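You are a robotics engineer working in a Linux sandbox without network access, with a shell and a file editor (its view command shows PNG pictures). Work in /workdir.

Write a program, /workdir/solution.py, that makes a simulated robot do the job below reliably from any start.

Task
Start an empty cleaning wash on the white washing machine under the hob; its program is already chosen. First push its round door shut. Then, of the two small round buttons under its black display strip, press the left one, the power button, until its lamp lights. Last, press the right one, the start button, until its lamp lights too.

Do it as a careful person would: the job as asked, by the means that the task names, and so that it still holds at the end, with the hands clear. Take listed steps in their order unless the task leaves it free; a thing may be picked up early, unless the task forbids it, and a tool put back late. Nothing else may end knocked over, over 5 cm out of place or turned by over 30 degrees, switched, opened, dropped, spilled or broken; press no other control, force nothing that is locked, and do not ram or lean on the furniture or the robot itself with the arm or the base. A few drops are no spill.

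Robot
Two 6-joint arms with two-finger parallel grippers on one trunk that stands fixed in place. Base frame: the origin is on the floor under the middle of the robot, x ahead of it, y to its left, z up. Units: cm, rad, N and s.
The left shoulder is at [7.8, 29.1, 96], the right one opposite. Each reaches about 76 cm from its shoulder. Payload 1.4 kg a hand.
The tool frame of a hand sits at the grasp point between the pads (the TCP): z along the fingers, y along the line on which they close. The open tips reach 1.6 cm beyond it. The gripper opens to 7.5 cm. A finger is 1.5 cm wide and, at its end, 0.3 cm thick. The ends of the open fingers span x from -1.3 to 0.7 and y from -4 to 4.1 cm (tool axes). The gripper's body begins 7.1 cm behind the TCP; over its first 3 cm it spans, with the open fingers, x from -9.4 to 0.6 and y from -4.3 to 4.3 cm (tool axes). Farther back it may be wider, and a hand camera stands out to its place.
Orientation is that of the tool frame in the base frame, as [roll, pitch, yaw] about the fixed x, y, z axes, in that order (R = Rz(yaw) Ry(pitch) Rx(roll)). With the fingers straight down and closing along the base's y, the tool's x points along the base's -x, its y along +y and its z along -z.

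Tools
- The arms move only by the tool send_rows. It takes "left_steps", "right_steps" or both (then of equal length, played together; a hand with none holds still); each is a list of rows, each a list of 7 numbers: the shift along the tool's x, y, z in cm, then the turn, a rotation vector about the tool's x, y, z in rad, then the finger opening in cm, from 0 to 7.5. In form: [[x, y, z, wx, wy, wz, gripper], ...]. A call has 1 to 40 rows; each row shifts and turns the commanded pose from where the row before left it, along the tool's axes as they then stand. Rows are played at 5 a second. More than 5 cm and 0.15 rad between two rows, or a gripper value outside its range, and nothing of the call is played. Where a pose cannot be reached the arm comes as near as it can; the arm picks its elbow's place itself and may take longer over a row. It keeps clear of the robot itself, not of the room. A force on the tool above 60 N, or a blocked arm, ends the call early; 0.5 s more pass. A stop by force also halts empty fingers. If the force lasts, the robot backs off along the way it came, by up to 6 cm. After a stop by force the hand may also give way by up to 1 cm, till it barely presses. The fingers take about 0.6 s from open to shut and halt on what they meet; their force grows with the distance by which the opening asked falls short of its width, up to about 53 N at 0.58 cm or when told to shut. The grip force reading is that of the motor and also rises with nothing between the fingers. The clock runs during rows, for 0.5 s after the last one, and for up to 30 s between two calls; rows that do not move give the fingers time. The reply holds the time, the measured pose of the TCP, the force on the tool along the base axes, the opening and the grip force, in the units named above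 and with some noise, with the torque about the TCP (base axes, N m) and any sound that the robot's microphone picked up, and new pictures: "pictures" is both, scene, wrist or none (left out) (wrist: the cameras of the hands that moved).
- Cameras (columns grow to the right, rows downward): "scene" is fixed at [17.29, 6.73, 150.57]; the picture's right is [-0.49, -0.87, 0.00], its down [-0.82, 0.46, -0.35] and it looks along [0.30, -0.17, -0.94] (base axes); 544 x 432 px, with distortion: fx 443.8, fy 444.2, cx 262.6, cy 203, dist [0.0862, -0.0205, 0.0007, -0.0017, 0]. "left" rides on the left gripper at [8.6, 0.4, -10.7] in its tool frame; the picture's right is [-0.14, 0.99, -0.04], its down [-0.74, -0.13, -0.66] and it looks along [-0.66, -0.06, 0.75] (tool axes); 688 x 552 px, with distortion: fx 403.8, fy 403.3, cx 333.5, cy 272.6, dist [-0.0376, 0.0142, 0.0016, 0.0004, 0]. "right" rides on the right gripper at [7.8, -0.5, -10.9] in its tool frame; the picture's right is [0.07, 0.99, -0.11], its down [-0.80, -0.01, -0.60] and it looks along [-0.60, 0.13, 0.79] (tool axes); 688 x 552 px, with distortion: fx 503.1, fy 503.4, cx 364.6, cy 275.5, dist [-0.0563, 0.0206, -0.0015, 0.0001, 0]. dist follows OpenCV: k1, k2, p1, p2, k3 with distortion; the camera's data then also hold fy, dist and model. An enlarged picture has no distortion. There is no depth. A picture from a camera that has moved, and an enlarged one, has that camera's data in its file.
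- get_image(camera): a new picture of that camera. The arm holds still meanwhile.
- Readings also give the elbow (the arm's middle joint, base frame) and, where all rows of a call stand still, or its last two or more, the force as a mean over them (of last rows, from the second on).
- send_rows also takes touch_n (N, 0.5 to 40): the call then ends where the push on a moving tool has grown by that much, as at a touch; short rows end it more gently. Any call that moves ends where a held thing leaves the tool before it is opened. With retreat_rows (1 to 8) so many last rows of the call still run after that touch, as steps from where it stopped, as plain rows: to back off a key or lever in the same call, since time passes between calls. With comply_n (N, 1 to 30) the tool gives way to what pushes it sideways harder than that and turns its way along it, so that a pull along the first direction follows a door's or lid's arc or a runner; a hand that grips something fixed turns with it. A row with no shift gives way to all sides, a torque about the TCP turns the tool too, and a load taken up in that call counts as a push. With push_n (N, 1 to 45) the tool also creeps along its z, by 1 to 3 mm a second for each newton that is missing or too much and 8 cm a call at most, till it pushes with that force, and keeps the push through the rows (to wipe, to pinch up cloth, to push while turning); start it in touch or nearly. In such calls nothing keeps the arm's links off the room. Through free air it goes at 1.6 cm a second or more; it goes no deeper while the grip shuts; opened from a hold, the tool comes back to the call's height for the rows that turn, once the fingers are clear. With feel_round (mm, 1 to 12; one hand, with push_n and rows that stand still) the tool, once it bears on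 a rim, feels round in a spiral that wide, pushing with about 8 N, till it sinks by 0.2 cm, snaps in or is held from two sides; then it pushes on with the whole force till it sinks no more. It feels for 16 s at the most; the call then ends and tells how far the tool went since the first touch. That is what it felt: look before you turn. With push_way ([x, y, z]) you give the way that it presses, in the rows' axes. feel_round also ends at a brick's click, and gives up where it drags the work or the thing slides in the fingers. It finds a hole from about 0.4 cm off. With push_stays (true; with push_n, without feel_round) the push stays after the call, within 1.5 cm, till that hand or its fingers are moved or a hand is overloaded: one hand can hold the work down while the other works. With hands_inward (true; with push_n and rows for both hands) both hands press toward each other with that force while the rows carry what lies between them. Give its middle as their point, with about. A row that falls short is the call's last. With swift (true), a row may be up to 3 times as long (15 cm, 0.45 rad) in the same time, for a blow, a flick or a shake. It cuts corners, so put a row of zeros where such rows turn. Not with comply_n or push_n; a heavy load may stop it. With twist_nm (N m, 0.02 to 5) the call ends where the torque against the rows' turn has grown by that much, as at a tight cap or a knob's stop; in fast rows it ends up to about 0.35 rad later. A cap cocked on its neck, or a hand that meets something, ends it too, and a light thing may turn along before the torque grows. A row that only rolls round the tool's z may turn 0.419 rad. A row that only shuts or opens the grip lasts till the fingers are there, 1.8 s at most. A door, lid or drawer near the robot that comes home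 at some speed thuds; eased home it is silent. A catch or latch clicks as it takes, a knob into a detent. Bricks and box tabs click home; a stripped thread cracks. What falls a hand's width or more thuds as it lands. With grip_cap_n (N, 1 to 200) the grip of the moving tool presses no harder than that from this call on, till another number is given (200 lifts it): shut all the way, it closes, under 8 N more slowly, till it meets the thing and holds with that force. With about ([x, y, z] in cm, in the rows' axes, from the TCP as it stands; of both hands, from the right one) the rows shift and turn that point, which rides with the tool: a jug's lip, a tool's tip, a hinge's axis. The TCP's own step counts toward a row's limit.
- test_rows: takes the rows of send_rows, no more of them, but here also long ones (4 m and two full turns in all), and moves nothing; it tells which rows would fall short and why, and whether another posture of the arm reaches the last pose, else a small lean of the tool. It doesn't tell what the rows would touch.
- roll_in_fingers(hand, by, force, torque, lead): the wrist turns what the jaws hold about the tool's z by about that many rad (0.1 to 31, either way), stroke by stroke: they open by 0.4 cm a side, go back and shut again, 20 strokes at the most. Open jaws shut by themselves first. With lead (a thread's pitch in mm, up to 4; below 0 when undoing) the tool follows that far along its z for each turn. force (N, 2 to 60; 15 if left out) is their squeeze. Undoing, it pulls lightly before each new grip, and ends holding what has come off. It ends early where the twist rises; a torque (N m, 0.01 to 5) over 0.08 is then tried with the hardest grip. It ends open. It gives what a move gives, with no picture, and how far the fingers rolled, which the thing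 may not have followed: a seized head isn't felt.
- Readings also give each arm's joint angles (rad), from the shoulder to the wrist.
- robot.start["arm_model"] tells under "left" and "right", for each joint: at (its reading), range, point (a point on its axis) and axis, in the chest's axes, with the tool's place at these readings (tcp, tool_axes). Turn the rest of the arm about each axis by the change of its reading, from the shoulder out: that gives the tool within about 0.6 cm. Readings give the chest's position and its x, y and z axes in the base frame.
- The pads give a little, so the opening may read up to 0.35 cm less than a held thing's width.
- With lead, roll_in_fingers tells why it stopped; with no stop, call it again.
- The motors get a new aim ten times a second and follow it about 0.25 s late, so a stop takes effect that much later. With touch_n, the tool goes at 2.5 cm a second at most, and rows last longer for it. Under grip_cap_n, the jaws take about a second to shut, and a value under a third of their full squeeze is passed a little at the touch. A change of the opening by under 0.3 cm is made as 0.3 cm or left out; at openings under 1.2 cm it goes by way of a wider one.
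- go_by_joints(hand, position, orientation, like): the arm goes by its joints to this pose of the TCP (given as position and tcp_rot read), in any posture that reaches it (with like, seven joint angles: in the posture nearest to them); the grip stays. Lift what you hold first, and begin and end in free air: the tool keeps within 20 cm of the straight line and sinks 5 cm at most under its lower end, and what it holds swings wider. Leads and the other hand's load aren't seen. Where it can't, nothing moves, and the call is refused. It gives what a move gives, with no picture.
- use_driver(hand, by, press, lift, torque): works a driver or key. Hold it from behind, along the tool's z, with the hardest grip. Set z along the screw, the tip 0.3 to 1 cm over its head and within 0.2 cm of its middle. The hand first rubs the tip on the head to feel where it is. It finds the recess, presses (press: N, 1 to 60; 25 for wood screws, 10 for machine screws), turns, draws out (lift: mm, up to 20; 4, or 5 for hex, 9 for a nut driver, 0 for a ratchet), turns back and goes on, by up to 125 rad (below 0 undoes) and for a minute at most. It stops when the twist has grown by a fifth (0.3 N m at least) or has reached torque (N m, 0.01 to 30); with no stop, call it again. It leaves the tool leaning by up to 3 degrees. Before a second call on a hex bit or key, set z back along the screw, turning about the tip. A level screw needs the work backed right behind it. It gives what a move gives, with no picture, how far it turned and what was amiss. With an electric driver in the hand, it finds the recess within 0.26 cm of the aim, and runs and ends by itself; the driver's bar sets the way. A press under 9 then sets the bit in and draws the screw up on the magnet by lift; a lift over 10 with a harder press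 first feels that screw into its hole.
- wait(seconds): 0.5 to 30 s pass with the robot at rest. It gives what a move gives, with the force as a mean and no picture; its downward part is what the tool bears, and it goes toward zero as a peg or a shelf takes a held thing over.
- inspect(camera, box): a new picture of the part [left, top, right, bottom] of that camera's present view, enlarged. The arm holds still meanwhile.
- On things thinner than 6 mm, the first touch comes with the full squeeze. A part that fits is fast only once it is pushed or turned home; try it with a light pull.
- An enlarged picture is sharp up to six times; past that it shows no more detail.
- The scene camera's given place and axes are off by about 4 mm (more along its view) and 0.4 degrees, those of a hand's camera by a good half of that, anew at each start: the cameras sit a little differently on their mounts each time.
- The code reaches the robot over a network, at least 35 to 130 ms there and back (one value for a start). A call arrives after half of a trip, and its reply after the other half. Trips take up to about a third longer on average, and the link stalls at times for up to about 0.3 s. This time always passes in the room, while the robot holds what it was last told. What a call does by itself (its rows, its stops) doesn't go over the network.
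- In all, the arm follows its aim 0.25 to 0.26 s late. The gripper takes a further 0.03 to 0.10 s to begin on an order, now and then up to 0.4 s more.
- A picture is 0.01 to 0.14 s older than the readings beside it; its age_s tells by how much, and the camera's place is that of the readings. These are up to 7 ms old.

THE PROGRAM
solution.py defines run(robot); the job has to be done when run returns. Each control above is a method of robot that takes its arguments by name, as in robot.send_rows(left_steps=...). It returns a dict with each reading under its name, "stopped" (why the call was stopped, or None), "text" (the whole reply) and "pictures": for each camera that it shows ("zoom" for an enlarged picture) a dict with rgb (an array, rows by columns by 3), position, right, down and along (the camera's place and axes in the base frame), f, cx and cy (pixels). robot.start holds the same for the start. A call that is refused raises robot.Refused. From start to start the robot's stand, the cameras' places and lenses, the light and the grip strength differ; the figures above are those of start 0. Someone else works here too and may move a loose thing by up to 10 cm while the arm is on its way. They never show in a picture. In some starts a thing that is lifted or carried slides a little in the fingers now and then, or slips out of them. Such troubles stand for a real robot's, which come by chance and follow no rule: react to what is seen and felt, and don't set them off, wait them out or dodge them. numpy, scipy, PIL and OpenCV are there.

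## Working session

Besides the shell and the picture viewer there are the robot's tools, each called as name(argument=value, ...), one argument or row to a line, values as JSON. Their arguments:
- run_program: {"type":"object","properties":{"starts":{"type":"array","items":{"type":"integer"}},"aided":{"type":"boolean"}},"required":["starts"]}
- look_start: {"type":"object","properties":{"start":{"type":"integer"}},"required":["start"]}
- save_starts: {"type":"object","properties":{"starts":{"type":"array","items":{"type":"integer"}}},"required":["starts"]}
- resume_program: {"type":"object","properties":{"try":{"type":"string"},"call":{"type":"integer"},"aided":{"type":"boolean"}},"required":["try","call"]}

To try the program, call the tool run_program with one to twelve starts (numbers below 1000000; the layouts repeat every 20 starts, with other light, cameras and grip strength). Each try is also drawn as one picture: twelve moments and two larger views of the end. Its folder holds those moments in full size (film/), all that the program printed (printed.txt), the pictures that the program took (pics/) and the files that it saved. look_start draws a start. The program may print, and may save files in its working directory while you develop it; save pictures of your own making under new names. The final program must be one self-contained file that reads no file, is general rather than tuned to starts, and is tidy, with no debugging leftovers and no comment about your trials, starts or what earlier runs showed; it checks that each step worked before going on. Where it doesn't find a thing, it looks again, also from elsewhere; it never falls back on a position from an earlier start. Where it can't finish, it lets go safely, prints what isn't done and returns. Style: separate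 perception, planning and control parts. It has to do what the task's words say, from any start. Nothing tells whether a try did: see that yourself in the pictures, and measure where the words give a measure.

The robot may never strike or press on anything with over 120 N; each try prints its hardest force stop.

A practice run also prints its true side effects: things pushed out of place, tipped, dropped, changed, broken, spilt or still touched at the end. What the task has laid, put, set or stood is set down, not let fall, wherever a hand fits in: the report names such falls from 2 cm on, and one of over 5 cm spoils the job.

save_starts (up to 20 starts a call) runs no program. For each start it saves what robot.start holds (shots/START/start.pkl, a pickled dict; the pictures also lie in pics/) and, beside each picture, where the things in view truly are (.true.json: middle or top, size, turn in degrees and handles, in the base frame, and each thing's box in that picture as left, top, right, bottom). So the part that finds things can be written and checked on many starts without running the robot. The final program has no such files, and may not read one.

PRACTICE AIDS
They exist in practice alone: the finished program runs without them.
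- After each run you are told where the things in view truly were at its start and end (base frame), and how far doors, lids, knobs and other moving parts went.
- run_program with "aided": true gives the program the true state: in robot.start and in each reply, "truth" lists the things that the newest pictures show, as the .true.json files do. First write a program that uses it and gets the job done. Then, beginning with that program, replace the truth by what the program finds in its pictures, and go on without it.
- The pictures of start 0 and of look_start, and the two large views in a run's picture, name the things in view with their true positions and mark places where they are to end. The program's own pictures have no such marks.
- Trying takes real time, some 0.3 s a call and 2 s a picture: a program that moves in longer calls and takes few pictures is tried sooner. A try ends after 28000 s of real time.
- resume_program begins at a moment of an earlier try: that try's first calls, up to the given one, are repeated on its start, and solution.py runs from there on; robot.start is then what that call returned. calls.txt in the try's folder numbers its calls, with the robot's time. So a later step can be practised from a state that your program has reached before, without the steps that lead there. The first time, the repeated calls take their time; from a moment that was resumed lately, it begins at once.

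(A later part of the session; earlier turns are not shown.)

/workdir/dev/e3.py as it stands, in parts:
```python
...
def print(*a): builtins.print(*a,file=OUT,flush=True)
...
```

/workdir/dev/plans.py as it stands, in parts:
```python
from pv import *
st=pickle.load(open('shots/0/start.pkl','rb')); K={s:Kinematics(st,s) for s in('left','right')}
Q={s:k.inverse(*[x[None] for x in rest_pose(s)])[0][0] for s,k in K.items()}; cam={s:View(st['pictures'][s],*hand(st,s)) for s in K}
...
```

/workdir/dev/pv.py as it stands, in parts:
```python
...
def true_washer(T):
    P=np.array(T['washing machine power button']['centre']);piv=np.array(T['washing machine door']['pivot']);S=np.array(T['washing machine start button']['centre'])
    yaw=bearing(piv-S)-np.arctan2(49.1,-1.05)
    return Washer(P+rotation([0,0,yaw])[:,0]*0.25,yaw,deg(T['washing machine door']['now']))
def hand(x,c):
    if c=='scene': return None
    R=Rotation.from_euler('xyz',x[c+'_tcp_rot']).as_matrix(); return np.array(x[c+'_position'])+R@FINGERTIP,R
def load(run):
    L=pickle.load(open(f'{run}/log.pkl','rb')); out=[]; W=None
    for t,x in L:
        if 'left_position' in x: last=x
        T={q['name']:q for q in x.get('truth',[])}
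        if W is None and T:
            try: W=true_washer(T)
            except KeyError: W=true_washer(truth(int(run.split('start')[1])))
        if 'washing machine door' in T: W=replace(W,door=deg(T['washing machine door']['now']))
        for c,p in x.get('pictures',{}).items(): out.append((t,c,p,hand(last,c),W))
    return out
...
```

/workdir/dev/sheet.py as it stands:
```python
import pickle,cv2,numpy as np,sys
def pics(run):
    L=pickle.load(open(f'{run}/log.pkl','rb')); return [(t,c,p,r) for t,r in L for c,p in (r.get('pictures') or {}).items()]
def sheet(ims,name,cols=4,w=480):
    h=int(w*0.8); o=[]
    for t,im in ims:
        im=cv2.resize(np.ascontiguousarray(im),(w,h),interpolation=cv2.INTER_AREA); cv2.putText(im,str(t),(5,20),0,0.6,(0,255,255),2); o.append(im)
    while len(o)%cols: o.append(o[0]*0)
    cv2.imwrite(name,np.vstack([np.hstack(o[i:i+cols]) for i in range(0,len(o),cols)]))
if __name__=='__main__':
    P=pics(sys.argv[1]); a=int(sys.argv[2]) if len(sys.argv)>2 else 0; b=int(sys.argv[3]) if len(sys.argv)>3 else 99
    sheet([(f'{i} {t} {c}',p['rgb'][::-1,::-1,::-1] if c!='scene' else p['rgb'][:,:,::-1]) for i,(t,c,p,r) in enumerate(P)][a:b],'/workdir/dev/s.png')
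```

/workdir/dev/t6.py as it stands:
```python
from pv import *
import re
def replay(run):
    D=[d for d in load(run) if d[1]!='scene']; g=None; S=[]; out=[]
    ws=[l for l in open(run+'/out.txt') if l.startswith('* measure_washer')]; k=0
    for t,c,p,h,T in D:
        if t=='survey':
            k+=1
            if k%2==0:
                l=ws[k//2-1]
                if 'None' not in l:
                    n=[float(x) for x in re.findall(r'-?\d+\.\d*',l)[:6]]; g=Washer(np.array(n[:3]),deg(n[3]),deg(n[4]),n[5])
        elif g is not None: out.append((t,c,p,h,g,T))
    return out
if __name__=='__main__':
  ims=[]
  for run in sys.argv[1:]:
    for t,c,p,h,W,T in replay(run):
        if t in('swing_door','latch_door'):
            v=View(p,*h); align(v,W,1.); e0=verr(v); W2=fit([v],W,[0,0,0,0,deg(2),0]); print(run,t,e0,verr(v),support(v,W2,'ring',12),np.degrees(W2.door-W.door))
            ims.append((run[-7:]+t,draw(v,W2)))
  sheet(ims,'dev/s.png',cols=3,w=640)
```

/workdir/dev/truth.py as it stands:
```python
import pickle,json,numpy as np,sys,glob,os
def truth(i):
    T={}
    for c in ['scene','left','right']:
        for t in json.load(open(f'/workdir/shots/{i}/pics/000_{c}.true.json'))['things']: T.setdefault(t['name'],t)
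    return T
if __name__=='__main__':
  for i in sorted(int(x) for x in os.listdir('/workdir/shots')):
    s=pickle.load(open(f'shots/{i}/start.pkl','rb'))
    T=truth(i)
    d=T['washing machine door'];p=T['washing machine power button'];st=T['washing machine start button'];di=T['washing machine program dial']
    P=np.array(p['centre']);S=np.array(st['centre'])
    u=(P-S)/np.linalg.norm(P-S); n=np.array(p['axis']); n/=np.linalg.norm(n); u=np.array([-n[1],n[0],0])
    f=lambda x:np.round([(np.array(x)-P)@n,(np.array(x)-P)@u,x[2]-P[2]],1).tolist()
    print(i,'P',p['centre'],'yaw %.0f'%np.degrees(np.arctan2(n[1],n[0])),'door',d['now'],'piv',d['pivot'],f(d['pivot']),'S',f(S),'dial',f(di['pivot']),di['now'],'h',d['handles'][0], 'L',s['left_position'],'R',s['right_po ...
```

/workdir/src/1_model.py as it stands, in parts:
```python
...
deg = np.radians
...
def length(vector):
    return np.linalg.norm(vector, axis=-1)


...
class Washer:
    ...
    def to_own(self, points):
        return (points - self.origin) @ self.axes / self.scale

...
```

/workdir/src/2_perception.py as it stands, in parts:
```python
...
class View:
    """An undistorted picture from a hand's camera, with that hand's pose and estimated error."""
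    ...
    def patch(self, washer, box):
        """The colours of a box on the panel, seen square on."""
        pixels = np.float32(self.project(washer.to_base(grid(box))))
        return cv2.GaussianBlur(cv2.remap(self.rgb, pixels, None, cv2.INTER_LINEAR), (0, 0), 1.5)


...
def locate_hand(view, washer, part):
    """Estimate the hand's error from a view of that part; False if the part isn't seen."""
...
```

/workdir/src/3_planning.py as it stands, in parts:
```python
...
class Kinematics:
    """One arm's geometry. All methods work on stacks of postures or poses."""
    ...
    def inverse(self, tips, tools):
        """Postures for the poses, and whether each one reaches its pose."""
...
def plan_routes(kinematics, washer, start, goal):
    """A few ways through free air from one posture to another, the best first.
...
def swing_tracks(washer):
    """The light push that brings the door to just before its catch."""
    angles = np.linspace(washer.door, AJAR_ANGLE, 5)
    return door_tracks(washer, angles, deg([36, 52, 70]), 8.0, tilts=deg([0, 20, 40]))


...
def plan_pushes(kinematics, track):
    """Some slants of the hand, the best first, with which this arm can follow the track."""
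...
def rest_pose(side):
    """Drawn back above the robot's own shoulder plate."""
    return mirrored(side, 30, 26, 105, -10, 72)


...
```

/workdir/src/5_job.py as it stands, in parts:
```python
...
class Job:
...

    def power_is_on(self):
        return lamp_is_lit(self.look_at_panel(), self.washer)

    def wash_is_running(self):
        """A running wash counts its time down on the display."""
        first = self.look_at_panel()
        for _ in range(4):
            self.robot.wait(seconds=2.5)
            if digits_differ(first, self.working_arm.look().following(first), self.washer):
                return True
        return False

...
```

run_program(
  starts=[15,16,17,19,20,38,42,33],
  aided=true,
)

```text
start 15: the program ran to its end; ended at 168 s after 105 calls; force stops 0; side effects: none; picture: runs/016_start15/film.png
truly, at the start (base frame, cm): washing machine door middle [54.0, 1.0, 43.6], turned to 30.0 degrees (shut 0.0, open 130.0); washing machine power button middle [48.9, -19.7, 75.4], slid to -0.0 (shut 0.0, open 0.2); washing machine start button middle [41.0, -26.6, 75.4], slid to -0.0 (shut 0.0, open 0.2); quilted pot grip middle [51.4, -36.7, 92.3]; gas hob front left knob middle [60.5, -32.9, 92.4], turned to 0.0 degrees (shut 0.0, open 160.0); microwave door middle [34.5, -56.3, 104.9], turned to 0.0 degrees (shut 0.0, open 95.0); seaside fridge magnet middle [30.9, -45.3, 65.4], turned -138.0 degrees; washing machine program dial middle [59.9, -8.8, 77.0], turned to 90.0 degrees (shut 0.0, open 315.0); small saucepan middle [71.5, -21.6, 100.8], turned 152.0 degrees
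truly, at the end (base frame, cm): washing machine door middle [59.9, -9.8, 43.6], turned to 0.0 degrees (shut 0.0, open 130.0); washing machine power button middle [48.9, -19.7, 75.4], slid to -0.0 (shut 0.0, open 0.2); washing machine start button middle [41.0, -26.6, 75.4], slid to -0.0 (shut 0.0, open 0.2); quilted pot grip middle [51.4, -36.7, 92.3]; microwave door middle [34.5, -56.3, 104.9], turned to 0.0 degrees (shut 0.0, open 95.0); gas hob front left knob middle [60.5, -32.9, 92.4], turned to 0.0 degrees (shut 0.0, open 160.0); gas hob back left knob middle [68.5, -41.8, 92.4], turned to 0.0 degrees (shut 0.0, open 160.0); microwave power dial middle [17.4, -69.2, 110.1], turned to 180.0 degrees (shut 0.0, open 180.0); microwave timer dial middle [17.4, -69.2, 100.1], turned to 0.0 degrees (shut 0.0, open 240.0); seaside fridge magnet middle [30.9, -45.3, 65.4], turned -138.0 degrees
truly, parts that move: washing machine door turns from 0 (shut) to 130 (open) degrees: 30 at the start, 0 to 30 on the way, 0 at the end; washing machine power button slides from 0 (shut) to 2 (open) mm: -0 at the start, -0 to 2 on the way, -0 at the end; washing machine start button slides from 0 (shut) to 2 (open) mm: -0 at the start, -0 to 2 on the way, -0 at the end; gas hob front left knob turns from 0 (shut) to 160 (open) degrees: 0 at the start, 0 to 0 on the way, 0 at the end; microwave door turns from 0 (shut) to 95 (open) degrees: 0 at the start, 0 to 0 on the way, 0 at the end; washing machine program dial turns from 0 (shut) to 315 (open) degrees: 90 at the start, 90 to 90 on the way, 90 at the end; gas hob back left knob turns from 0 (shut) to 160 (open) degrees: 0 at the start, 0 to 0 on the way, 0 at the end; washing machine soap drawer slides from 0 (shut) to 200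 (open) mm: 0 at the start, 0 to 0 on the way, 0 at the end
The door is shut, the power lamp is lit and the display is counting down.

start 16: the program ran to its end; ended at 169 s after 103 calls; force stops 0; side effects: none; picture: runs/016_start16/film.png
truly, at the start (base frame, cm): washing machine door middle [58.1, 5.2, 44.3], turned to 30.0 degrees (shut 0.0, open 130.0); washing machine power button middle [56.1, -16.0, 76.2], slid to -0.0 (shut 0.0, open 0.2); washing machine start button middle [49.3, -24.0, 76.2], slid to -0.0 (shut 0.0, open 0.2); quilted pot grip middle [61.1, -32.4, 93.0]; microwave door middle [47.2, -54.3, 105.6], turned to 0.0 degrees (shut 0.0, open 95.0); gas hob front left knob middle [69.6, -27.3, 93.1], turned to 0.0 degrees (shut 0.0, open 160.0); seaside fridge magnet middle [42.0, -44.0, 66.1], turned -130.0 degrees; washing machine program dial middle [65.4, -3.6, 77.8], turned to 90.0 degrees (shut 0.0, open 315.0)
truly, at the end (base frame, cm): washing machine door middle [65.5, -4.6, 44.3], turned to 0.0 degrees (shut 0.0, open 130.0); washing machine power button middle [56.1, -16.0, 76.2], slid to -0.0 (shut 0.0, open 0.2); washing machine start button middle [49.3, -24.0, 76.2], slid to -0.0 (shut 0.0, open 0.2); microwave door middle [47.2, -54.3, 105.6], turned to 0.0 degrees (shut 0.0, open 95.0); quilted pot grip middle [61.1, -32.4, 93.0]; gas hob front left knob middle [69.6, -27.3, 93.1], turned to 0.0 degrees (shut 0.0, open 160.0)
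truly, parts that move: washing machine door turns from 0 (shut) to 130 (open) degrees: 30 at the start, -0 to 30 on the way, 0 at the end; washing machine power button slides from 0 (shut) to 2 (open) mm: -0 at the start, -0 to 1.8 on the way, -0 at the end; washing machine start button slides from 0 (shut) to 2 (open) mm: -0 at the start, -0 to 2 on the way, -0 at the end; microwave door turns from 0 (shut) to 95 (open) degrees: 0 at the start, 0 to 0 on the way, 0 at the end; gas hob front left knob turns from 0 (shut) to 160 (open) degrees: 0 at the start, 0 to 0 on the way, 0 at the end; washing machine program dial turns from 0 (shut) to 315 (open) degrees: 90 at the start, 90 to 90 on the way, 90 at the end; microwave power dial turns from 0 (shut) to 180 (open) degrees: 180 at the start, 180 to 180 on the way, 180 at the end; microwave timer dial turns from 0 (shut) to 240 (open) degrees: 0 at the start, 0 to 0 on the way, 0 at the end
The door is shut, the power lamp is lit and the display is counting down.

start 17: the program ran to its end; ended at 173 s after 99 calls; force stops 0; side effects: none; picture: runs/016_start17/film.png
truly, at the start (base frame, cm): washing machine door middle [58.5, 10.0, 43.4], turned to 30.0 degrees (shut 0.0, open 130.0); washing machine power button middle [55.5, -11.0, 75.3], slid to -0.0 (shut 0.0, open 0.2); washing machine start button middle [48.3, -18.8, 75.3], slid to -0.0 (shut 0.0, open 0.2); gas hob front left knob middle [68.4, -23.0, 92.3], turned to 0.0 degrees (shut 0.0, open 160.0); microwave door middle [44.8, -48.9, 104.8], turned to 0.0 degrees (shut 0.0, open 95.0); seaside fridge magnet middle [40.1, -38.4, 65.2], turned -133.0 degrees; washing machine program dial middle [65.4, 0.9, 76.9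], turned to 90.0 degrees (shut 0.0, open 315.0)
truly, at the end (base frame, cm): washing machine door middle [65.5, -0.2, 43.4], turned to 0.0 degrees (shut 0.0, open 130.0); washing machine power button middle [55.5, -11.0, 75.3], slid to -0.0 (shut 0.0, open 0.2); washing machine start button middle [48.3, -18.8, 75.3], slid to -0.0 (shut 0.0, open 0.2); microwave door middle [44.8, -48.9, 104.8], turned to 0.0 degrees (shut 0.0, open 95.0); quilted pot grip middle [59.7, -27.7, 92.2]; microwave power dial middle [29.2, -63.5, 109.9], turned to 180.0 degrees (shut 0.0, open 180.0); microwave timer dial middle [29.2, -63.5, 99.9], turned to 0.0 degrees (shut 0.0, open 240.0); gas hob front left knob middle [68.4, -23.0, 92.3], turned to 0.0 degrees (shut 0.0, open 160.0); seaside fridge magnet middle [40.1, -38.4, 65.2], turned -133.0 degrees
truly, parts that move: washing machine door turns from 0 (shut) to 130 (open) degrees: 30 at the start, -0 to 30 on the way, 0 at the end; washing machine power button slides from 0 (shut) to 2 (open) mm: -0 at the start, -0 to 1.2 on the way, -0 at the end; washing machine start button slides from 0 (shut) to 2 (open) mm: -0 at the start, -0 to 1.2 on the way, -0 at the end; gas hob front left knob turns from 0 (shut) to 160 (open) degrees: 0 at the start, 0 to 0 on the way, 0 at the end; microwave door turns from 0 (shut) to 95 (open) degrees: 0 at the start, 0 to 0 on the way, 0 at the end; washing machine program dial turns from 0 (shut) to 315 (open) degrees: 90 at the start, 90 to 90 on the way, 90 at the end; microwave power dial turns from 0 (shut) to 180 (open) degrees: 180 at the start, 180 to 180 on the way, 180 at the end; microwave timer dial turns from 0 (shut) to 240 (open) degrees: 0 at the start, 0 to 0 on the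 way, 0 at the end
The door is shut, the power lamp is lit and the display is counting down.

start 19: the program ran to its end; ended at 167 s after 99 calls; force stops 0; side effects: none; picture: runs/016_start19/film.png
truly, at the start (base frame, cm): washing machine door middle [54.6, 1.9, 44.4], turned to 30.0 degrees (shut 0.0, open 130.0); washing machine power button middle [49.8, -18.8, 76.2], slid to -0.0 (shut 0.0, open 0.2); washing machine start button middle [42.0, -25.9, 76.2], slid to -0.0 (shut 0.0, open 0.2); quilted pot grip middle [52.6, -35.7, 93.1]; seaside fridge magnet middle [32.2, -44.7, 66.2], turned -138.0 degrees; gas hob front left knob middle [61.7, -31.8, 93.2], turned to 0.0 degrees (shut 0.0, open 160.0); microwave door middle [36.0, -55.6, 105.7], turned to 0.0 degrees (shut 0.0, open 95.0); washing machine program dial middle [60.7, -7.7, 77.8], turned to 90.0 degrees (shut 0.0, open 315.0)
truly, at the end (base frame, cm): washing machine door middle [60.7, -8.8, 44.4], turned to 0.0 degrees (shut 0.0, open 130.0); washing machine power button middle [49.8, -18.8, 76.2], slid to -0.0 (shut 0.0, open 0.2); washing machine start button middle [42.0, -25.9, 76.2], slid to -0.0 (shut 0.0, open 0.2); quilted pot grip middle [52.6, -35.7, 93.1]; microwave door middle [36.0, -55.6, 105.7], turned to 0.0 degrees (shut 0.0, open 95.0); gas hob front left knob middle [61.7, -31.8, 93.2], turned to 0.0 degrees (shut 0.0, open 160.0); seaside fridge magnet middle [32.2, -44.7, 66.2], turned -138.0 degrees
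truly, parts that move: washing machine door turns from 0 (shut) to 130 (open) degrees: 30 at the start, -0 to 30 on the way, 0 at the end; washing machine power button slides from 0 (shut) to 2 (open) mm: -0 at the start, -0 to 1.6 on the way, -0 at the end; washing machine start button slides from 0 (shut) to 2 (open) mm: -0 at the start, -0 to 0.8 on the way, -0 at the end; gas hob front left knob turns from 0 (shut) to 160 (open) degrees: 0 at the start, 0 to 0 on the way, 0 at the end; microwave door turns from 0 (shut) to 95 (open) degrees: 0 at the start, 0 to 0 on the way, 0 at the end; washing machine program dial turns from 0 (shut) to 315 (open) degrees: 90 at the start, 90 to 90 on the way, 90 at the end; microwave power dial turns from 0 (shut) to 180 (open) degrees: 180 at the start, 180 to 180 on the way, 180 at the end; microwave timer dial turns from 0 (shut) to 240 (open) degrees: 0 at the start, 0 to 0 on the way, 0 at the end
The door is shut, the power lamp is lit and the display is counting down.

start 20: the program ran to its end; ended at 169 s after 100 calls; force stops 0; side effects: none; picture: runs/016_start20/film.png
truly, at the start (base frame, cm): washing machine door middle [65.6, 9.4, 43.9], turned to 30.0 degrees (shut 0.0, open 130.0); washing machine power button middle [63.6, -11.7, 75.7], slid to -0.0 (shut 0.0, open 0.2); washing machine start button middle [56.9, -19.8, 75.7], slid to -0.0 (shut 0.0, open 0.2); quilted pot grip middle [68.7, -28.2, 92.6]; seaside fridge magnet middle [49.6, -39.8, 65.6], turned -130.0 degrees; microwave door middle [54.8, -50.0, 105.2], turned to 0.0 degrees (shut 0.0, open 95.0); gas hob front left knob middle [77.1, -23.1, 92.7], turned to 0.0 degrees (shut 0.0, open 160.0); washing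 machine program dial middle [73.0, 0.7, 77.3], turned to 90.0 degrees (shut 0.0, open 315.0); owl fridge magnet middle [32.6, -59.5, 67.6], turned -130.0 degrees
truly, at the end (base frame, cm): washing machine door middle [73.1, -0.4, 43.9], turned to 0.0 degrees (shut 0.0, open 130.0); washing machine power button middle [63.6, -11.7, 75.7], slid to -0.0 (shut 0.0, open 0.2); washing machine start button middle [56.9, -19.8, 75.7], slid to -0.0 (shut 0.0, open 0.2); microwave door middle [54.8, -50.0, 105.2], turned to 0.0 degrees (shut 0.0, open 95.0); microwave power dial middle [39.8, -65.4, 110.3], turned to 180.0 degrees (shut 0.0, open 180.0); microwave timer dial middle [39.8, -65.4, 100.3], turned to 0.0 degrees (shut 0.0, open 240.0); quilted pot grip middle [68.7, -28.2, 92.6]
truly, parts that move: washing machine door turns from 0 (shut) to 130 (open) degrees: 30 at the start, 0 to 30 on the way, 0 at the end; washing machine power button slides from 0 (shut) to 2 (open) mm: -0 at the start, -0 to 2 on the way, -0 at the end; washing machine start button slides from 0 (shut) to 2 (open) mm: -0 at the start, -0 to 1.1 on the way, -0 at the end; microwave door turns from 0 (shut) to 95 (open) degrees: 0 at the start, 0 to 0 on the way, 0 at the end; gas hob front left knob turns from 0 (shut) to 160 (open) degrees: 0 at the start, 0 to 0 on the way, 0 at the end; washing machine program dial turns from 0 (shut) to 315 (open) degrees: 90 at the start, 90 to 90 on the way, 90 at the end; microwave power dial turns from 0 (shut) to 180 (open) degrees: 180 at the start, 180 to 180 on the way, 180 at the end; microwave timer dial turns from 0 (shut) to 240 (open) degrees: 0 at the start, 0 to 0 on the way, 0 at the end
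The door is shut, the power lamp is lit and the display is counting down.

start 38: the program ran to its end; ended at 183 s after 110 calls; force stops 0; side effects: none; picture: runs/016_start38/film.png
truly, at the start (base frame, cm): washing machine door middle [52.5, -2.0, 44.1], turned to 30.0 degrees (shut 0.0, open 130.0); washing machine power button middle [46.2, -22.3, 75.9], slid to -0.0 (shut 0.0, open 0.2); washing machine start button middle [37.9, -28.8, 75.9], slid to -0.0 (shut 0.0, open 0.2); quilted pot grip middle [47.8, -39.4, 92.8]; seaside fridge magnet middle [26.7, -46.9, 65.9], turned -142.0 degrees; microwave door middle [29.7, -58.0, 105.4], turned to 0.0 degrees (shut 0.0, open 95.0); gas hob front left knob middle [57.1, -36.1, 92.9], turned to 0.0 degrees (shut 0.0, open 160.0); washing machine program dial middle [57.8, -12.1, 77.5], turned to 90.0 degrees (shut 0.0, open 315.0)
truly, at the end (base frame, cm): washing machine door middle [57.8, -13.1, 44.1], turned to 0.0 degrees (shut 0.0, open 130.0); washing machine power button middle [46.2, -22.3, 75.9], slid to -0.0 (shut 0.0, open 0.2); washing machine start button middle [37.9, -28.8, 75.9], slid to -0.0 (shut 0.0, open 0.2); quilted pot grip middle [47.8, -39.4, 92.8]; microwave door middle [29.7, -58.0, 105.4], turned to 0.0 degrees (shut 0.0, open 95.0); gas hob front left knob middle [57.1, -36.1, 92.9], turned to 0.0 degrees (shut 0.0, open 160.0); gas hob back left knob middle [64.5, -45.6, 92.9], turned to 0.0 degrees (shut 0.0, open 160.0); washing machine program dial middle [57.8, -12.1, 77.5], turned to 90.0 degrees (shut 0.0, open 315.0); small saucepan middle [68.7, -25.5, 101.3], turned 148.0 degrees; seaside fridge magnet middle [26.7, -46.9, 65.9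], turned -142.0 degrees
truly, parts that move: washing machine door turns from 0 (shut) to 130 (open) degrees: 30 at the start, -0 to 30 on the way, 0 at the end; washing machine power button slides from 0 (shut) to 2 (open) mm: -0 at the start, -0 to 1.1 on the way, -0 at the end; washing machine start button slides from 0 (shut) to 2 (open) mm: -0 at the start, -0 to 2 on the way, -0 at the end; microwave door turns from 0 (shut) to 95 (open) degrees: 0 at the start, 0 to 0 on the way, 0 at the end; gas hob front left knob turns from 0 (shut) to 160 (open) degrees: 0 at the start, 0 to 0 on the way, 0 at the end; washing machine program dial turns from 0 (shut) to 315 (open) degrees: 90 at the start, 90 to 90 on the way, 90 at the end; gas hob back left knob turns from 0 (shut) to 160 (open) degrees: 0 at the start, 0 to 0 on the way, 0 at the end; washing machine soap drawer slides from 0 (shut) to 200 (open) mm: 0 at the start, 0 to 0 on the way, 0 at the end
The door is shut, the power lamp is lit and the display is counting down.

start 42: the program ran to its end; ended at 188 s after 107 calls; force stops 0; side effects: none; picture: runs/016_start42/film.png
truly, at the start (base frame, cm): washing machine door middle [45.7, 20.3, 43.4], turned to 30.0 degrees (shut 0.0, open 130.0); washing machine power button middle [57.8, 2.8, 75.3], slid to -0.0 (shut 0.0, open 0.2); washing machine start button middle [57.8, -7.7, 75.3], slid to -0.0 (shut 0.0, open 0.2); washing machine program dial middle [56.9, 18.3, 76.9], turned to 90.0 degrees (shut 0.0, open 315.0); quilted pot grip middle [72.2, -6.5, 92.1]; washing machine soap drawer middle [66.0, 36.4, 76.2], slid to 0.0 (shut 0.0, open 20.0); seaside fridge magnet middle [65.1, -27.7, 65.2], turned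 -90.0 degrees; gas hob front left knob middle [75.4, 2.8, 92.2], turned to 0.0 degrees (shut 0.0, open 160.0); small saucepan middle [74.2, 18.5, 100.6], turned -160.0 degrees; microwave door middle [75.7, -32.2, 104.7], turned to 0.0 degrees (shut 0.0, open 95.0)
truly, at the end (base frame, cm): washing machine door middle [57.7, 17.6, 43.4], turned to 0.0 degrees (shut 0.0, open 130.0); washing machine power button middle [57.8, 2.8, 75.3], slid to -0.0 (shut 0.0, open 0.2); washing machine start button middle [57.8, -7.7, 75.3], slid to -0.0 (shut 0.0, open 0.2); washing machine program dial middle [56.9, 18.3, 76.9], turned to 90.0 degrees (shut 0.0, open 315.0)
truly, parts that move: washing machine door turns from 0 (shut) to 130 (open) degrees: 30 at the start, 0 to 30 on the way, 0 at the end; washing machine power button slides from 0 (shut) to 2 (open) mm: -0 at the start, -0 to 1.2 on the way, -0 at the end; washing machine start button slides from 0 (shut) to 2 (open) mm: -0 at the start, -0 to 0.8 on the way, -0 at the end; washing machine program dial turns from 0 (shut) to 315 (open) degrees: 90 at the start, 90 to 90 on the way, 90 at the end; washing machine soap drawer slides from 0 (shut) to 200 (open) mm: 0 at the start, 0 to 0 on the way, 0 at the end; gas hob front left knob turns from 0 (shut) to 160 (open) degrees: 0 at the start, 0 to 0 on the way, 0 at the end; microwave door turns from 0 (shut) to 95 (open) degrees: 0 at the start, 0 to 0 on the way, 0 at the end; washing machine drum turns from 0 (shut) to 120 (open) degrees: 0 at the start, 0 to 0 on the way, 0 at the end
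The door is shut, the power lamp is lit and the display is counting down.

start 33: the program ran to its end; ended at 165 s after 100 calls; force stops 0; side effects: none; picture: runs/016_start33/film.png
truly, at the start (base frame, cm): washing machine door middle [56.2, 10.6, 43.7], turned to 30.0 degrees (shut 0.0, open 130.0); washing machine power button middle [53.4, -10.5, 75.6], slid to -0.0 (shut 0.0, open 0.2); washing machine start button middle [46.3, -18.3, 75.6], slid to -0.0 (shut 0.0, open 0.2); quilted pot grip middle [57.8, -27.1, 92.4]; microwave door middle [43.1, -48.5, 105.0], turned to 0.0 degrees (shut 0.0, open 95.0); washing machine program dial middle [63.2, 1.5, 77.2], turned to 90.0 degrees (shut 0.0, open 315.0); gas hob front left knob middle [66.5, -22.3, 92.5], turned to 0.0 degrees (shut 0.0, open 160.0); seaside fridge magnet middle [38.3, -38.0, 65.5], turned -132.0 degrees
truly, at the end (base frame, cm): washing machine door middle [63.3, 0.5, 43.7], turned to 0.0 degrees (shut 0.0, open 130.0); washing machine power button middle [53.4, -10.5, 75.6], slid to -0.0 (shut 0.0, open 0.2); washing machine start button middle [46.3, -18.3, 75.6], slid to -0.0 (shut 0.0, open 0.2); microwave door middle [43.1, -48.5, 105.0], turned to 0.0 degrees (shut 0.0, open 95.0); quilted pot grip middle [57.8, -27.1, 92.4]; seaside fridge magnet middle [38.3, -38.0, 65.5], turned -132.0 degrees
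truly, parts that move: washing machine door turns from 0 (shut) to 130 (open) degrees: 30 at the start, -0 to 30 on the way, 0 at the end; washing machine power button slides from 0 (shut) to 2 (open) mm: -0 at the start, -0 to 2 on the way, -0 at the end; washing machine start button slides from 0 (shut) to 2 (open) mm: -0 at the start, -0 to 2 on the way, -0 at the end; microwave door turns from 0 (shut) to 95 (open) degrees: 0 at the start, 0 to 0 on the way, 0 at the end; washing machine program dial turns from 0 (shut) to 315 (open) degrees: 90 at the start, 90 to 90 on the way, 90 at the end; gas hob front left knob turns from 0 (shut) to 160 (open) degrees: 0 at the start, 0 to 0 on the way, 0 at the end; microwave power dial turns from 0 (shut) to 180 (open) degrees: 180 at the start, 180 to 180 on the way, 180 at the end; microwave timer dial turns from 0 (shut) to 240 (open) degrees: 0 at the start, 0 to 0 on the way, 0 at the end
The door is shut, the power lamp is lit and the display is counting down.
```

```bash
cd /workdir; for d in runs/016_*; do echo == $d; grep -E "pressed|lamp_is|digits_d|False|None|test:" $d/out.txt | cut -c1-150; done
```

```text
== runs/016_start15
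* pressed latch_door right True off [ 2.75 -0.94 -0.29] give 10.6 [-23.   2.   2.]
* pressed press_button_power left True off [0.27 0.04 0.09] give 0.7 [-6. -0.  4.]
* lamp_is_lit True 1.59 0.364
* pressed press_button_start left True off [ 0.42 -0.04 -0.  ] give 0.6 [-7.  0.  3.]
* digits_differ True 0.0952
== runs/016_start16
* pressed latch_door right True off [ 2.18 -0.79 -0.1 ] give 8.3 [-21.   2.   3.]
* pressed press_button_power left True off [ 0.06  0.01 -0.04] give 0.9 [-7.  1.  3.]
* lamp_is_lit True 1.63 0.388
* pressed press_button_start left True off [0.2  0.04 0.03] give 0.9 [-8.  3.  5.]
* digits_differ True 0.0145
== runs/016_start17
* pressed latch_door right True off [ 2.42 -0.69 -0.23] give 10.5 [-20.   2.   1.]
* pressed press_button_power left True off [-0.3   0.02  0.01] give 0.8 [-9.  0.  4.]
* lamp_is_lit True 1.57 0.432
* pressed press_button_start left True off [-0.14 -0.04 -0.  ] give 0.7 [-9. -0.  5.]
* digits_differ True 0.089
== runs/016_start19
* pressed latch_door right True off [ 1.54 -0.56 -0.2 ] give 7.3 [-15.   3.   1.]
* pressed press_button_power left True off [ 0.39  0.04 -0.06] give 0.7 [-8.  0.  4.]
* lamp_is_lit True 1.69 0.402
* pressed press_button_start left True off [ 0.38  0.   -0.08] give 0.7 [-7.  1.  4.]
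* digits_differ True 0.0955
== runs/016_start20
* pressed latch_door right True off [ 2.64 -0.56  0.01] give 11.1 [-20.   7.  -1.]
* pressed press_button_power left True off [ 0.25  0.07 -0.04] give 0.7 [-8.  0.  3.]
* lamp_is_lit True 1.49 0.373
* pressed press_button_start left True off [ 0.3   0.04 -0.03] give 0.7 [-9.  0.  5.]
* digits_differ True 0.097
== runs/016_start33
* pressed latch_door right True off [ 2.4  -0.5  -0.01] give 10.6 [-24.   1.   4.]
* pressed press_button_power left True off [-0.09  0.01 -0.07] give 0.6 [-5.  1.  4.]
* lamp_is_lit True 1.51 0.395
* pressed press_button_start left True off [-0.02  0.02 -0.01] give 0.7 [-5.  2.  3.]
* digits_differ False 0.0
* digits_differ True 0.0968
== runs/016_start38
* pressed latch_door right True off [ 1.85 -1.18 -0.69] give 10.7 [-20.   4.   1.]
* pressed press_button_power left True off [0.59 0.05 0.02] give 0.7 [-5.  0.  3.]
* lamp_is_lit True 1.41 0.468
* pressed press_button_start left True off [ 0.8  -0.04 -0.01] give 0.8 [-7.  1.  4.]
* digits_differ True 0.005
== runs/016_start42
* pressed latch_door right True off [ 2.14 -0.9  -0.02] give 8.9 [-20.   2.   2.]
* pressed press_button_power right True off [ 0.54  0.06 -0.02] give 0.8 [-5. -2.  4.]
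* lamp_is_lit True 1.55 0.414
* pressed press_button_start left True off [ 0.28 -0.02 -0.01] give 0.8 [-8.  6.  4.]
* digits_differ True 0.085
```

```bash
cd /workdir && export PYTHONDONTWRITEBYTECODE=1 && cat > dev/panel.py <<'E'
from t6 import *
rows=[]
for run in sys.argv[1:]:
    R=[x for x in replay(run) if x[0] in('power_is_on','wash_is_running')]; ims=[]
    for t,c,p,h,W,T in [R[0]]+R[-2:]:
        v=View(p,*h); locate_hand(v,W,'strip'); im=np.clip(v.patch(W,(3,-15,6,-3))[...,::-1]*1.2,0,255).astype(np.uint8).copy()
        cv2.putText(im,run[5:]+' '+t[:5],(90,172),0,0.5,(0,0,255),1); ims.append(im)
    rows.append(np.hstack(ims))
if len(rows)%2: rows.append(rows[0]*0)
n=len(rows)//2; cv2.imwrite('dev/s.png',cv2.resize(np.hstack([np.vstack(rows[:n]),np.vstack(rows[n:])]),None,fx=.8,fy=.8,interpolation=cv2.INTER_AREA))
E
python3 dev/panel.py runs/016_*
```

```text
(no output)
```

View /workdir/dev/s.png

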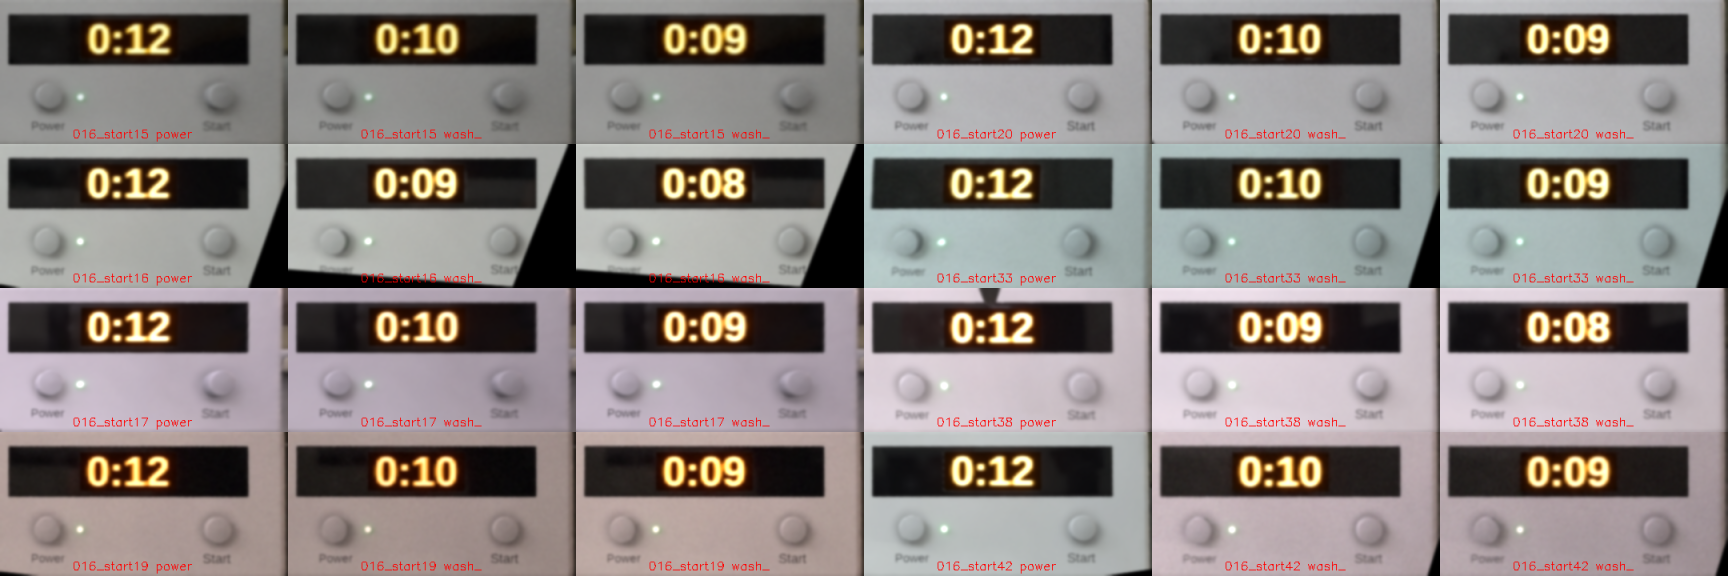

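```bash
cd /workdir && export PYTHONDONTWRITEBYTECODE=1; for s in 38 20 15; do grep -B1 -E "^_bear_down right" runs/016_start$s/out.txt | cut -c1-110; echo; done; for d in runs/01[3-6]_*; do echo -n "$(grep -c '^_bear_down right' $d/out.txt) "; done; echo
cat > dev/plans2.py <<'E'
from pv import *
st=pickle.load(open('shots/0/start.pkl','rb')); K={s:Kinematics(st,s) for s in('left','right')}
Q={s:k.inverse(*[x[None] for x in rest_pose(s)])[0][0] for s,k in K.items()}
for lay in (0,2,3,8,13,18):
    o=[]
    for a in (15,25,35,40,45,55,70,90):
        W=replace(true_washer(truth(lay)),door=deg(a)); c=[]
        for s,k in K.items():
            P=sorted((p for t in swing_tracks(W) for p in plan_pushes(k,t)),key=lambda p:p.cost); p=next((p for p in P if plan_routes(k,W,Q[s],p.postures[0])),None); c.append('%.1f'%p.cost if p else '---')
        o.append(f'{a}: '+'/'.join(c))
    print(lay,*o)
E
python3 dev/plans2.py
```

```text
_touch right 74.8 [ -6.94  -1.43 -21.11] F [-5. -0.  4.]   [2.5, -0.0, -0.0]
_bear_down right 76.8 [ -6.81  -1.69 -21.2 ] F [-5. -1.  1.]   [2.4, -0.0, -0.0]
_bear_down right 78.5 [ -6.6   -1.92 -21.29] F [-11.   0.   1.]   [2.2, -0.0, -0.0]
_bear_down right 80.2 [ -6.41  -2.1  -21.35] F [-14.   1.   2.]   [2.1, -0.0, -0.0]
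_bear_down right 81.9 [ -6.24  -2.19 -21.43] F [-16.   0.   2.]   [1.9, -0.0, -0.0]
_bear_down right 83.6 [ -6.06  -2.32 -21.53] F [-21.   1.   2.]   [1.8, -0.0, -0.0]
_bear_down right 85.4 [ -5.86  -2.48 -21.65] F [-23.   0.   3.]   [1.7, -0.0, -0.0]
_bear_down right 86.9 [ -5.09  -2.65 -21.8 ] F [-23.   2.   2.] click  [0.5, -0.0, -0.0]

_touch right 76.6 [ -5.67  -0.75 -21.8 ] F [-4. -1.  3.]   [2.5, -0.0, -0.0]
_bear_down right 78.4 [ -5.39  -0.89 -21.76] F [-6.  0.  1.]   [2.3, -0.0, -0.0]
_bear_down right 80.1 [ -5.12  -1.01 -21.78] F [-10.   2.   1.]   [2.2, -0.0, -0.0]
_bear_down right 81.7 [ -4.83  -1.1  -21.79] F [-13.   2.   0.]   [2.0, -0.0, -0.0]
_bear_down right 83.3 [ -4.53  -1.22 -21.78] F [-16.   7.  -3.]   [1.8, -0.0, -0.0]
_bear_down right 85.0 [ -4.22  -1.33 -21.81] F [-21.   3.   2.]   [1.6, -0.0, -0.0]
_bear_down right 86.6 [ -3.08  -1.48 -21.77] F [-20.   7.  -2.] click  [0.1, -0.0, -0.0]

_touch right 75.0 [ -6.64  -0.97 -21.49] F [-7. -2.  4.]   [2.4, -0.0, -0.0]
_bear_down right 76.9 [ -6.52  -1.08 -21.52] F [-6. -0.  1.]   [2.3, -0.0, -0.0]
_bear_down right 78.5 [ -6.33  -1.18 -21.55] F [-9. -0.  1.]   [2.2, -0.0, -0.0]
_bear_down right 80.1 [ -6.1   -1.27 -21.59] F [-13.  -0.  -0.]   [2.0, -0.0, -0.0]
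_bear_down right 81.7 [ -5.9   -1.38 -21.6 ] F [-16.   0.   0.]   [1.9, -0.0, -0.0]
_bear_down right 83.3 [ -5.76  -1.49 -21.68] F [-21.   0.   3.]   [1.8, -0.0, -0.0]
_bear_down right 84.9 [ -5.52  -1.62 -21.72] F [-25.   1.   1.]   [1.6, -0.0, -0.0]
_bear_down right 86.5 [ -4.47  -1.82 -21.76] F [-22.   3.   2.] click  [0.1, -0.0, -0.0]

6 6 7 7 6 6 6 5 7 7 0 6 7 3 6 6 7 6 6 5 6 6 7 6 
0 15: 0.6/1.1 25: 0.5/1.4 35: 0.7/--- 40: 0.7/--- 45: 0.7/--- 55: 0.8/--- 70: 1.0/--- 90: ---/---
2 15: 1.0/0.7 25: 1.3/0.9 35: 1.4/1.3 40: 1.6/1.5 45: 1.7/1.9 55: 1.7/--- 70: 1.7/--- 90: 1.9/---
3 15: 1.1/1.1 25: 1.0/1.3 35: 1.0/1.8 40: 1.0/--- 45: 1.0/--- 55: 1.1/--- 70: 1.3/--- 90: 1.6/---
8 15: 0.7/0.9 25: 0.7/1.0 35: 0.7/1.4 40: 0.7/1.7 45: 0.7/2.2 55: 0.7/--- 70: 1.0/--- 90: 1.5/---
13 15: 1.0/1.2 25: 1.0/1.5 35: 1.0/--- 40: 1.0/--- 45: 1.0/--- 55: 1.1/--- 70: 1.3/--- 90: 1.8/---
18 15: 0.9/1.1 25: 0.8/1.3 35: 0.8/1.5 40: 0.9/1.9 45: 1.0/2.0 55: 1.1/--- 70: 1.1/--- 90: 1.6/---
```

```bash
cd /workdir && export PYTHONDONTWRITEBYTECODE=1; cat dev/truth.py; cat > dev/t10.py <<'E'
from pv import *
seen={}
for run in sorted(glob.glob('runs/01[2-6]_*')):
    L=pickle.load(open(run+'/log.pkl','rb')); W=true_washer(truth(int(run.split('start')[1])%20)); T={}
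    for t,x in L:
        for q in x.get('truth') or []:
            if q['name'] in T and 'washing' not in q['name'] and 'centre' in q and length(np.subtract(q['centre'],T[q['name']]['centre']))>0.3: print('moved',run,q['name'],x.get('time'),W.to_own(np.array(q['centre'])),W.to_own(np.array(T[q['name']]['centre'])))
            T[q['name']]=q
    for n,q in T.items():
        if 'centre' in q: seen.setdefault(n,[]).append((W.to_own(np.array(q['centre'])),q,W))
for n,v in seen.items():
    P=np.array([a[0] for a in v])
    if P[:,0].min()<30 and abs(P[:,1]).min()<70: print(n,len(v),P.min(0),P.max(0),v[0][1].get('size'))
for p,q,W in seen['small saucepan'][:3]: print(q,W)
S=[pickle.load(open(f'shots/{i}/start.pkl','rb')) for i in range(40)]
for s in('left','right'):
    P=np.array([np.r_[x[s+'_position'],x[s+'_tcp_rot'][1]] for x in S]); print(s,P.min(0),P.max(0),np.abs(P[:20]-P[20:]).max(0))
E
python3 dev/t10.py
```

```text
import pickle,json,numpy as np,sys,glob,os
def truth(i):
    T={}
    for c in ['scene','left','right']:
        for t in json.load(open(f'/workdir/shots/{i}/pics/000_{c}.true.json'))['things']: T.setdefault(t['name'],t)
    return T
if __name__=='__main__':
  for i in sorted(int(x) for x in os.listdir('/workdir/shots')):
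    s=pickle.load(open(f'shots/{i}/start.pkl','rb'))
    T=truth(i)
    d=T['washing machine door'];p=T['washing machine power button'];st=T['washing machine start button'];di=T['washing machine program dial']
    P=np.array(p['centre']);S=np.array(st['centre'])
    u=(P-S)/np.linalg.norm(P-S); n=np.array(p['axis']); n/=np.linalg.norm(n); u=np.array([-n[1],n[0],0])
    f=lambda x:np.round([(np.array(x)-P)@n,(np.array(x)-P)@u,x[2]-P[2]],1).tolist()
    print(i,'P',p['centre'],'yaw %.0f'%np.degrees(np.arctan2(n[1],n[0])),'door',d['now'],'piv',d['pivot'],f(d['pivot']),'S',f(S),'dial',f(di['pivot']),di['now'],'h',d['handles'][0], 'L',s['left_position'],'R',s['right_position'],'cam',s['pictures']['scene']['position'])
washing machine door 28 [-12.33  14.71 -31.9 ] [ -0.24  17.51 -31.8 ] None
washing machine power button 28 [-0.25 -0.    0.  ] [-0.25  0.    0.  ] None
washing machine start button 28 [ -0.31 -10.62   0.  ] [ -0.17 -10.46   0.  ] None
quilted pot grip 28 [14.12 -9.41 16.8 ] [14.27 -9.26 16.9 ] None
seaside fridge magnet 28 [  7.   -30.58 -10.1 ] [  7.16 -30.43 -10.  ] [5.5, 8.5, 0.6]
washing machine program dial 28 [-1.13 15.41  1.6 ] [-1.03 15.57  1.6 ] None
microwave door 27 [ 17.61 -35.09  29.4 ] [ 17.72 -34.95  29.5 ] None
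microwave power dial 18 [ 15.99 -56.46  34.6 ] [ 16.21 -56.3   34.7 ] None
microwave timer dial 19 [ 15.99 -56.46  24.6 ] [ 16.21 -56.3   24.7 ] None
washing machine soap drawer 28 [ 7.95 33.43  0.9 ] [ 8.13 33.67  1.  ] None
gas hob front left knob 26 [17.32 -0.05 16.9 ] [17.42  0.1  17.  ] None
washing machine drum 27 [ 28.79  14.93 -31.9 ] [ 28.96  15.14 -31.8 ] None
purple fridge magnet 27 [  6.99 -40.58 -24.1 ] [  7.24 -40.41 -24.  ] [9.5, 7.0, 0.6]
small saucepan 27 [16.14 15.62 25.3 ] [16.32 15.79 25.4 ] [31.6, 16.4, 11.2]
gas hob back left knob 18 [29.29 -0.05 16.9 ] [29.45  0.1  17.  ] None
owl fridge magnet 4 [  6.69 -56.55  -8.1 ] [  6.83 -56.48  -8.  ] [3.9, 7.5, 1.3]
{'name': 'small saucepan', 'centre': [81.7, -10.5, 101.3], 'size': [31.6, 16.4, 11.2], 'yaw': 162.0, 'tilt': 0, 'foot_top_z': [95.6, 106.9], 'handles': [[72.3, -7.3, 105.0]]} Washer(origin=array([ 59.2 , -12.66,  75.9 ]), yaw=np.float64(-0.6738474935346219), door=np.float64(0.5235987755982988), scale=1.0)
{'name': 'small saucepan', 'centre': [68.7, -25.5, 101.3], 'size': [31.6, 16.4, 11.2], 'yaw': 148.0, 'tilt': 0, 'foot_top_z': [95.7, 106.9], 'handles': [[60.3, -20.3, 105.1]]} Washer(origin=array([ 46.35, -22.5 ,  75.9 ]), yaw=np.float64(-0.9047312577671665), door=np.float64(0.5235987755982988), scale=1.0)
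{'name': 'small saucepan', 'centre': [75.3, -12.4, 102.2], 'size': [31.6, 16.4, 11.2], 'yaw': 159.0, 'tilt': 0, 'foot_top_z': [96.5, 107.8], 'handles': [[66.1, -8.8, 105.9]]} Washer(origin=array([ 52.69, -13.47,  76.8 ]), yaw=np.float64(-0.7231602468117784), door=np.float64(0.5235987755982988), scale=1.0)
left [29.24  5.3  86.86 -0.01] [39.52 49.33 99.28  0.01] [ 8.43 41.69  7.6   0.02]
right [ 25.12 -32.57  88.45  -0.01] [ 41.46 -12.75 100.22   0.01] [10.5   7.21 10.06  0.01]
```

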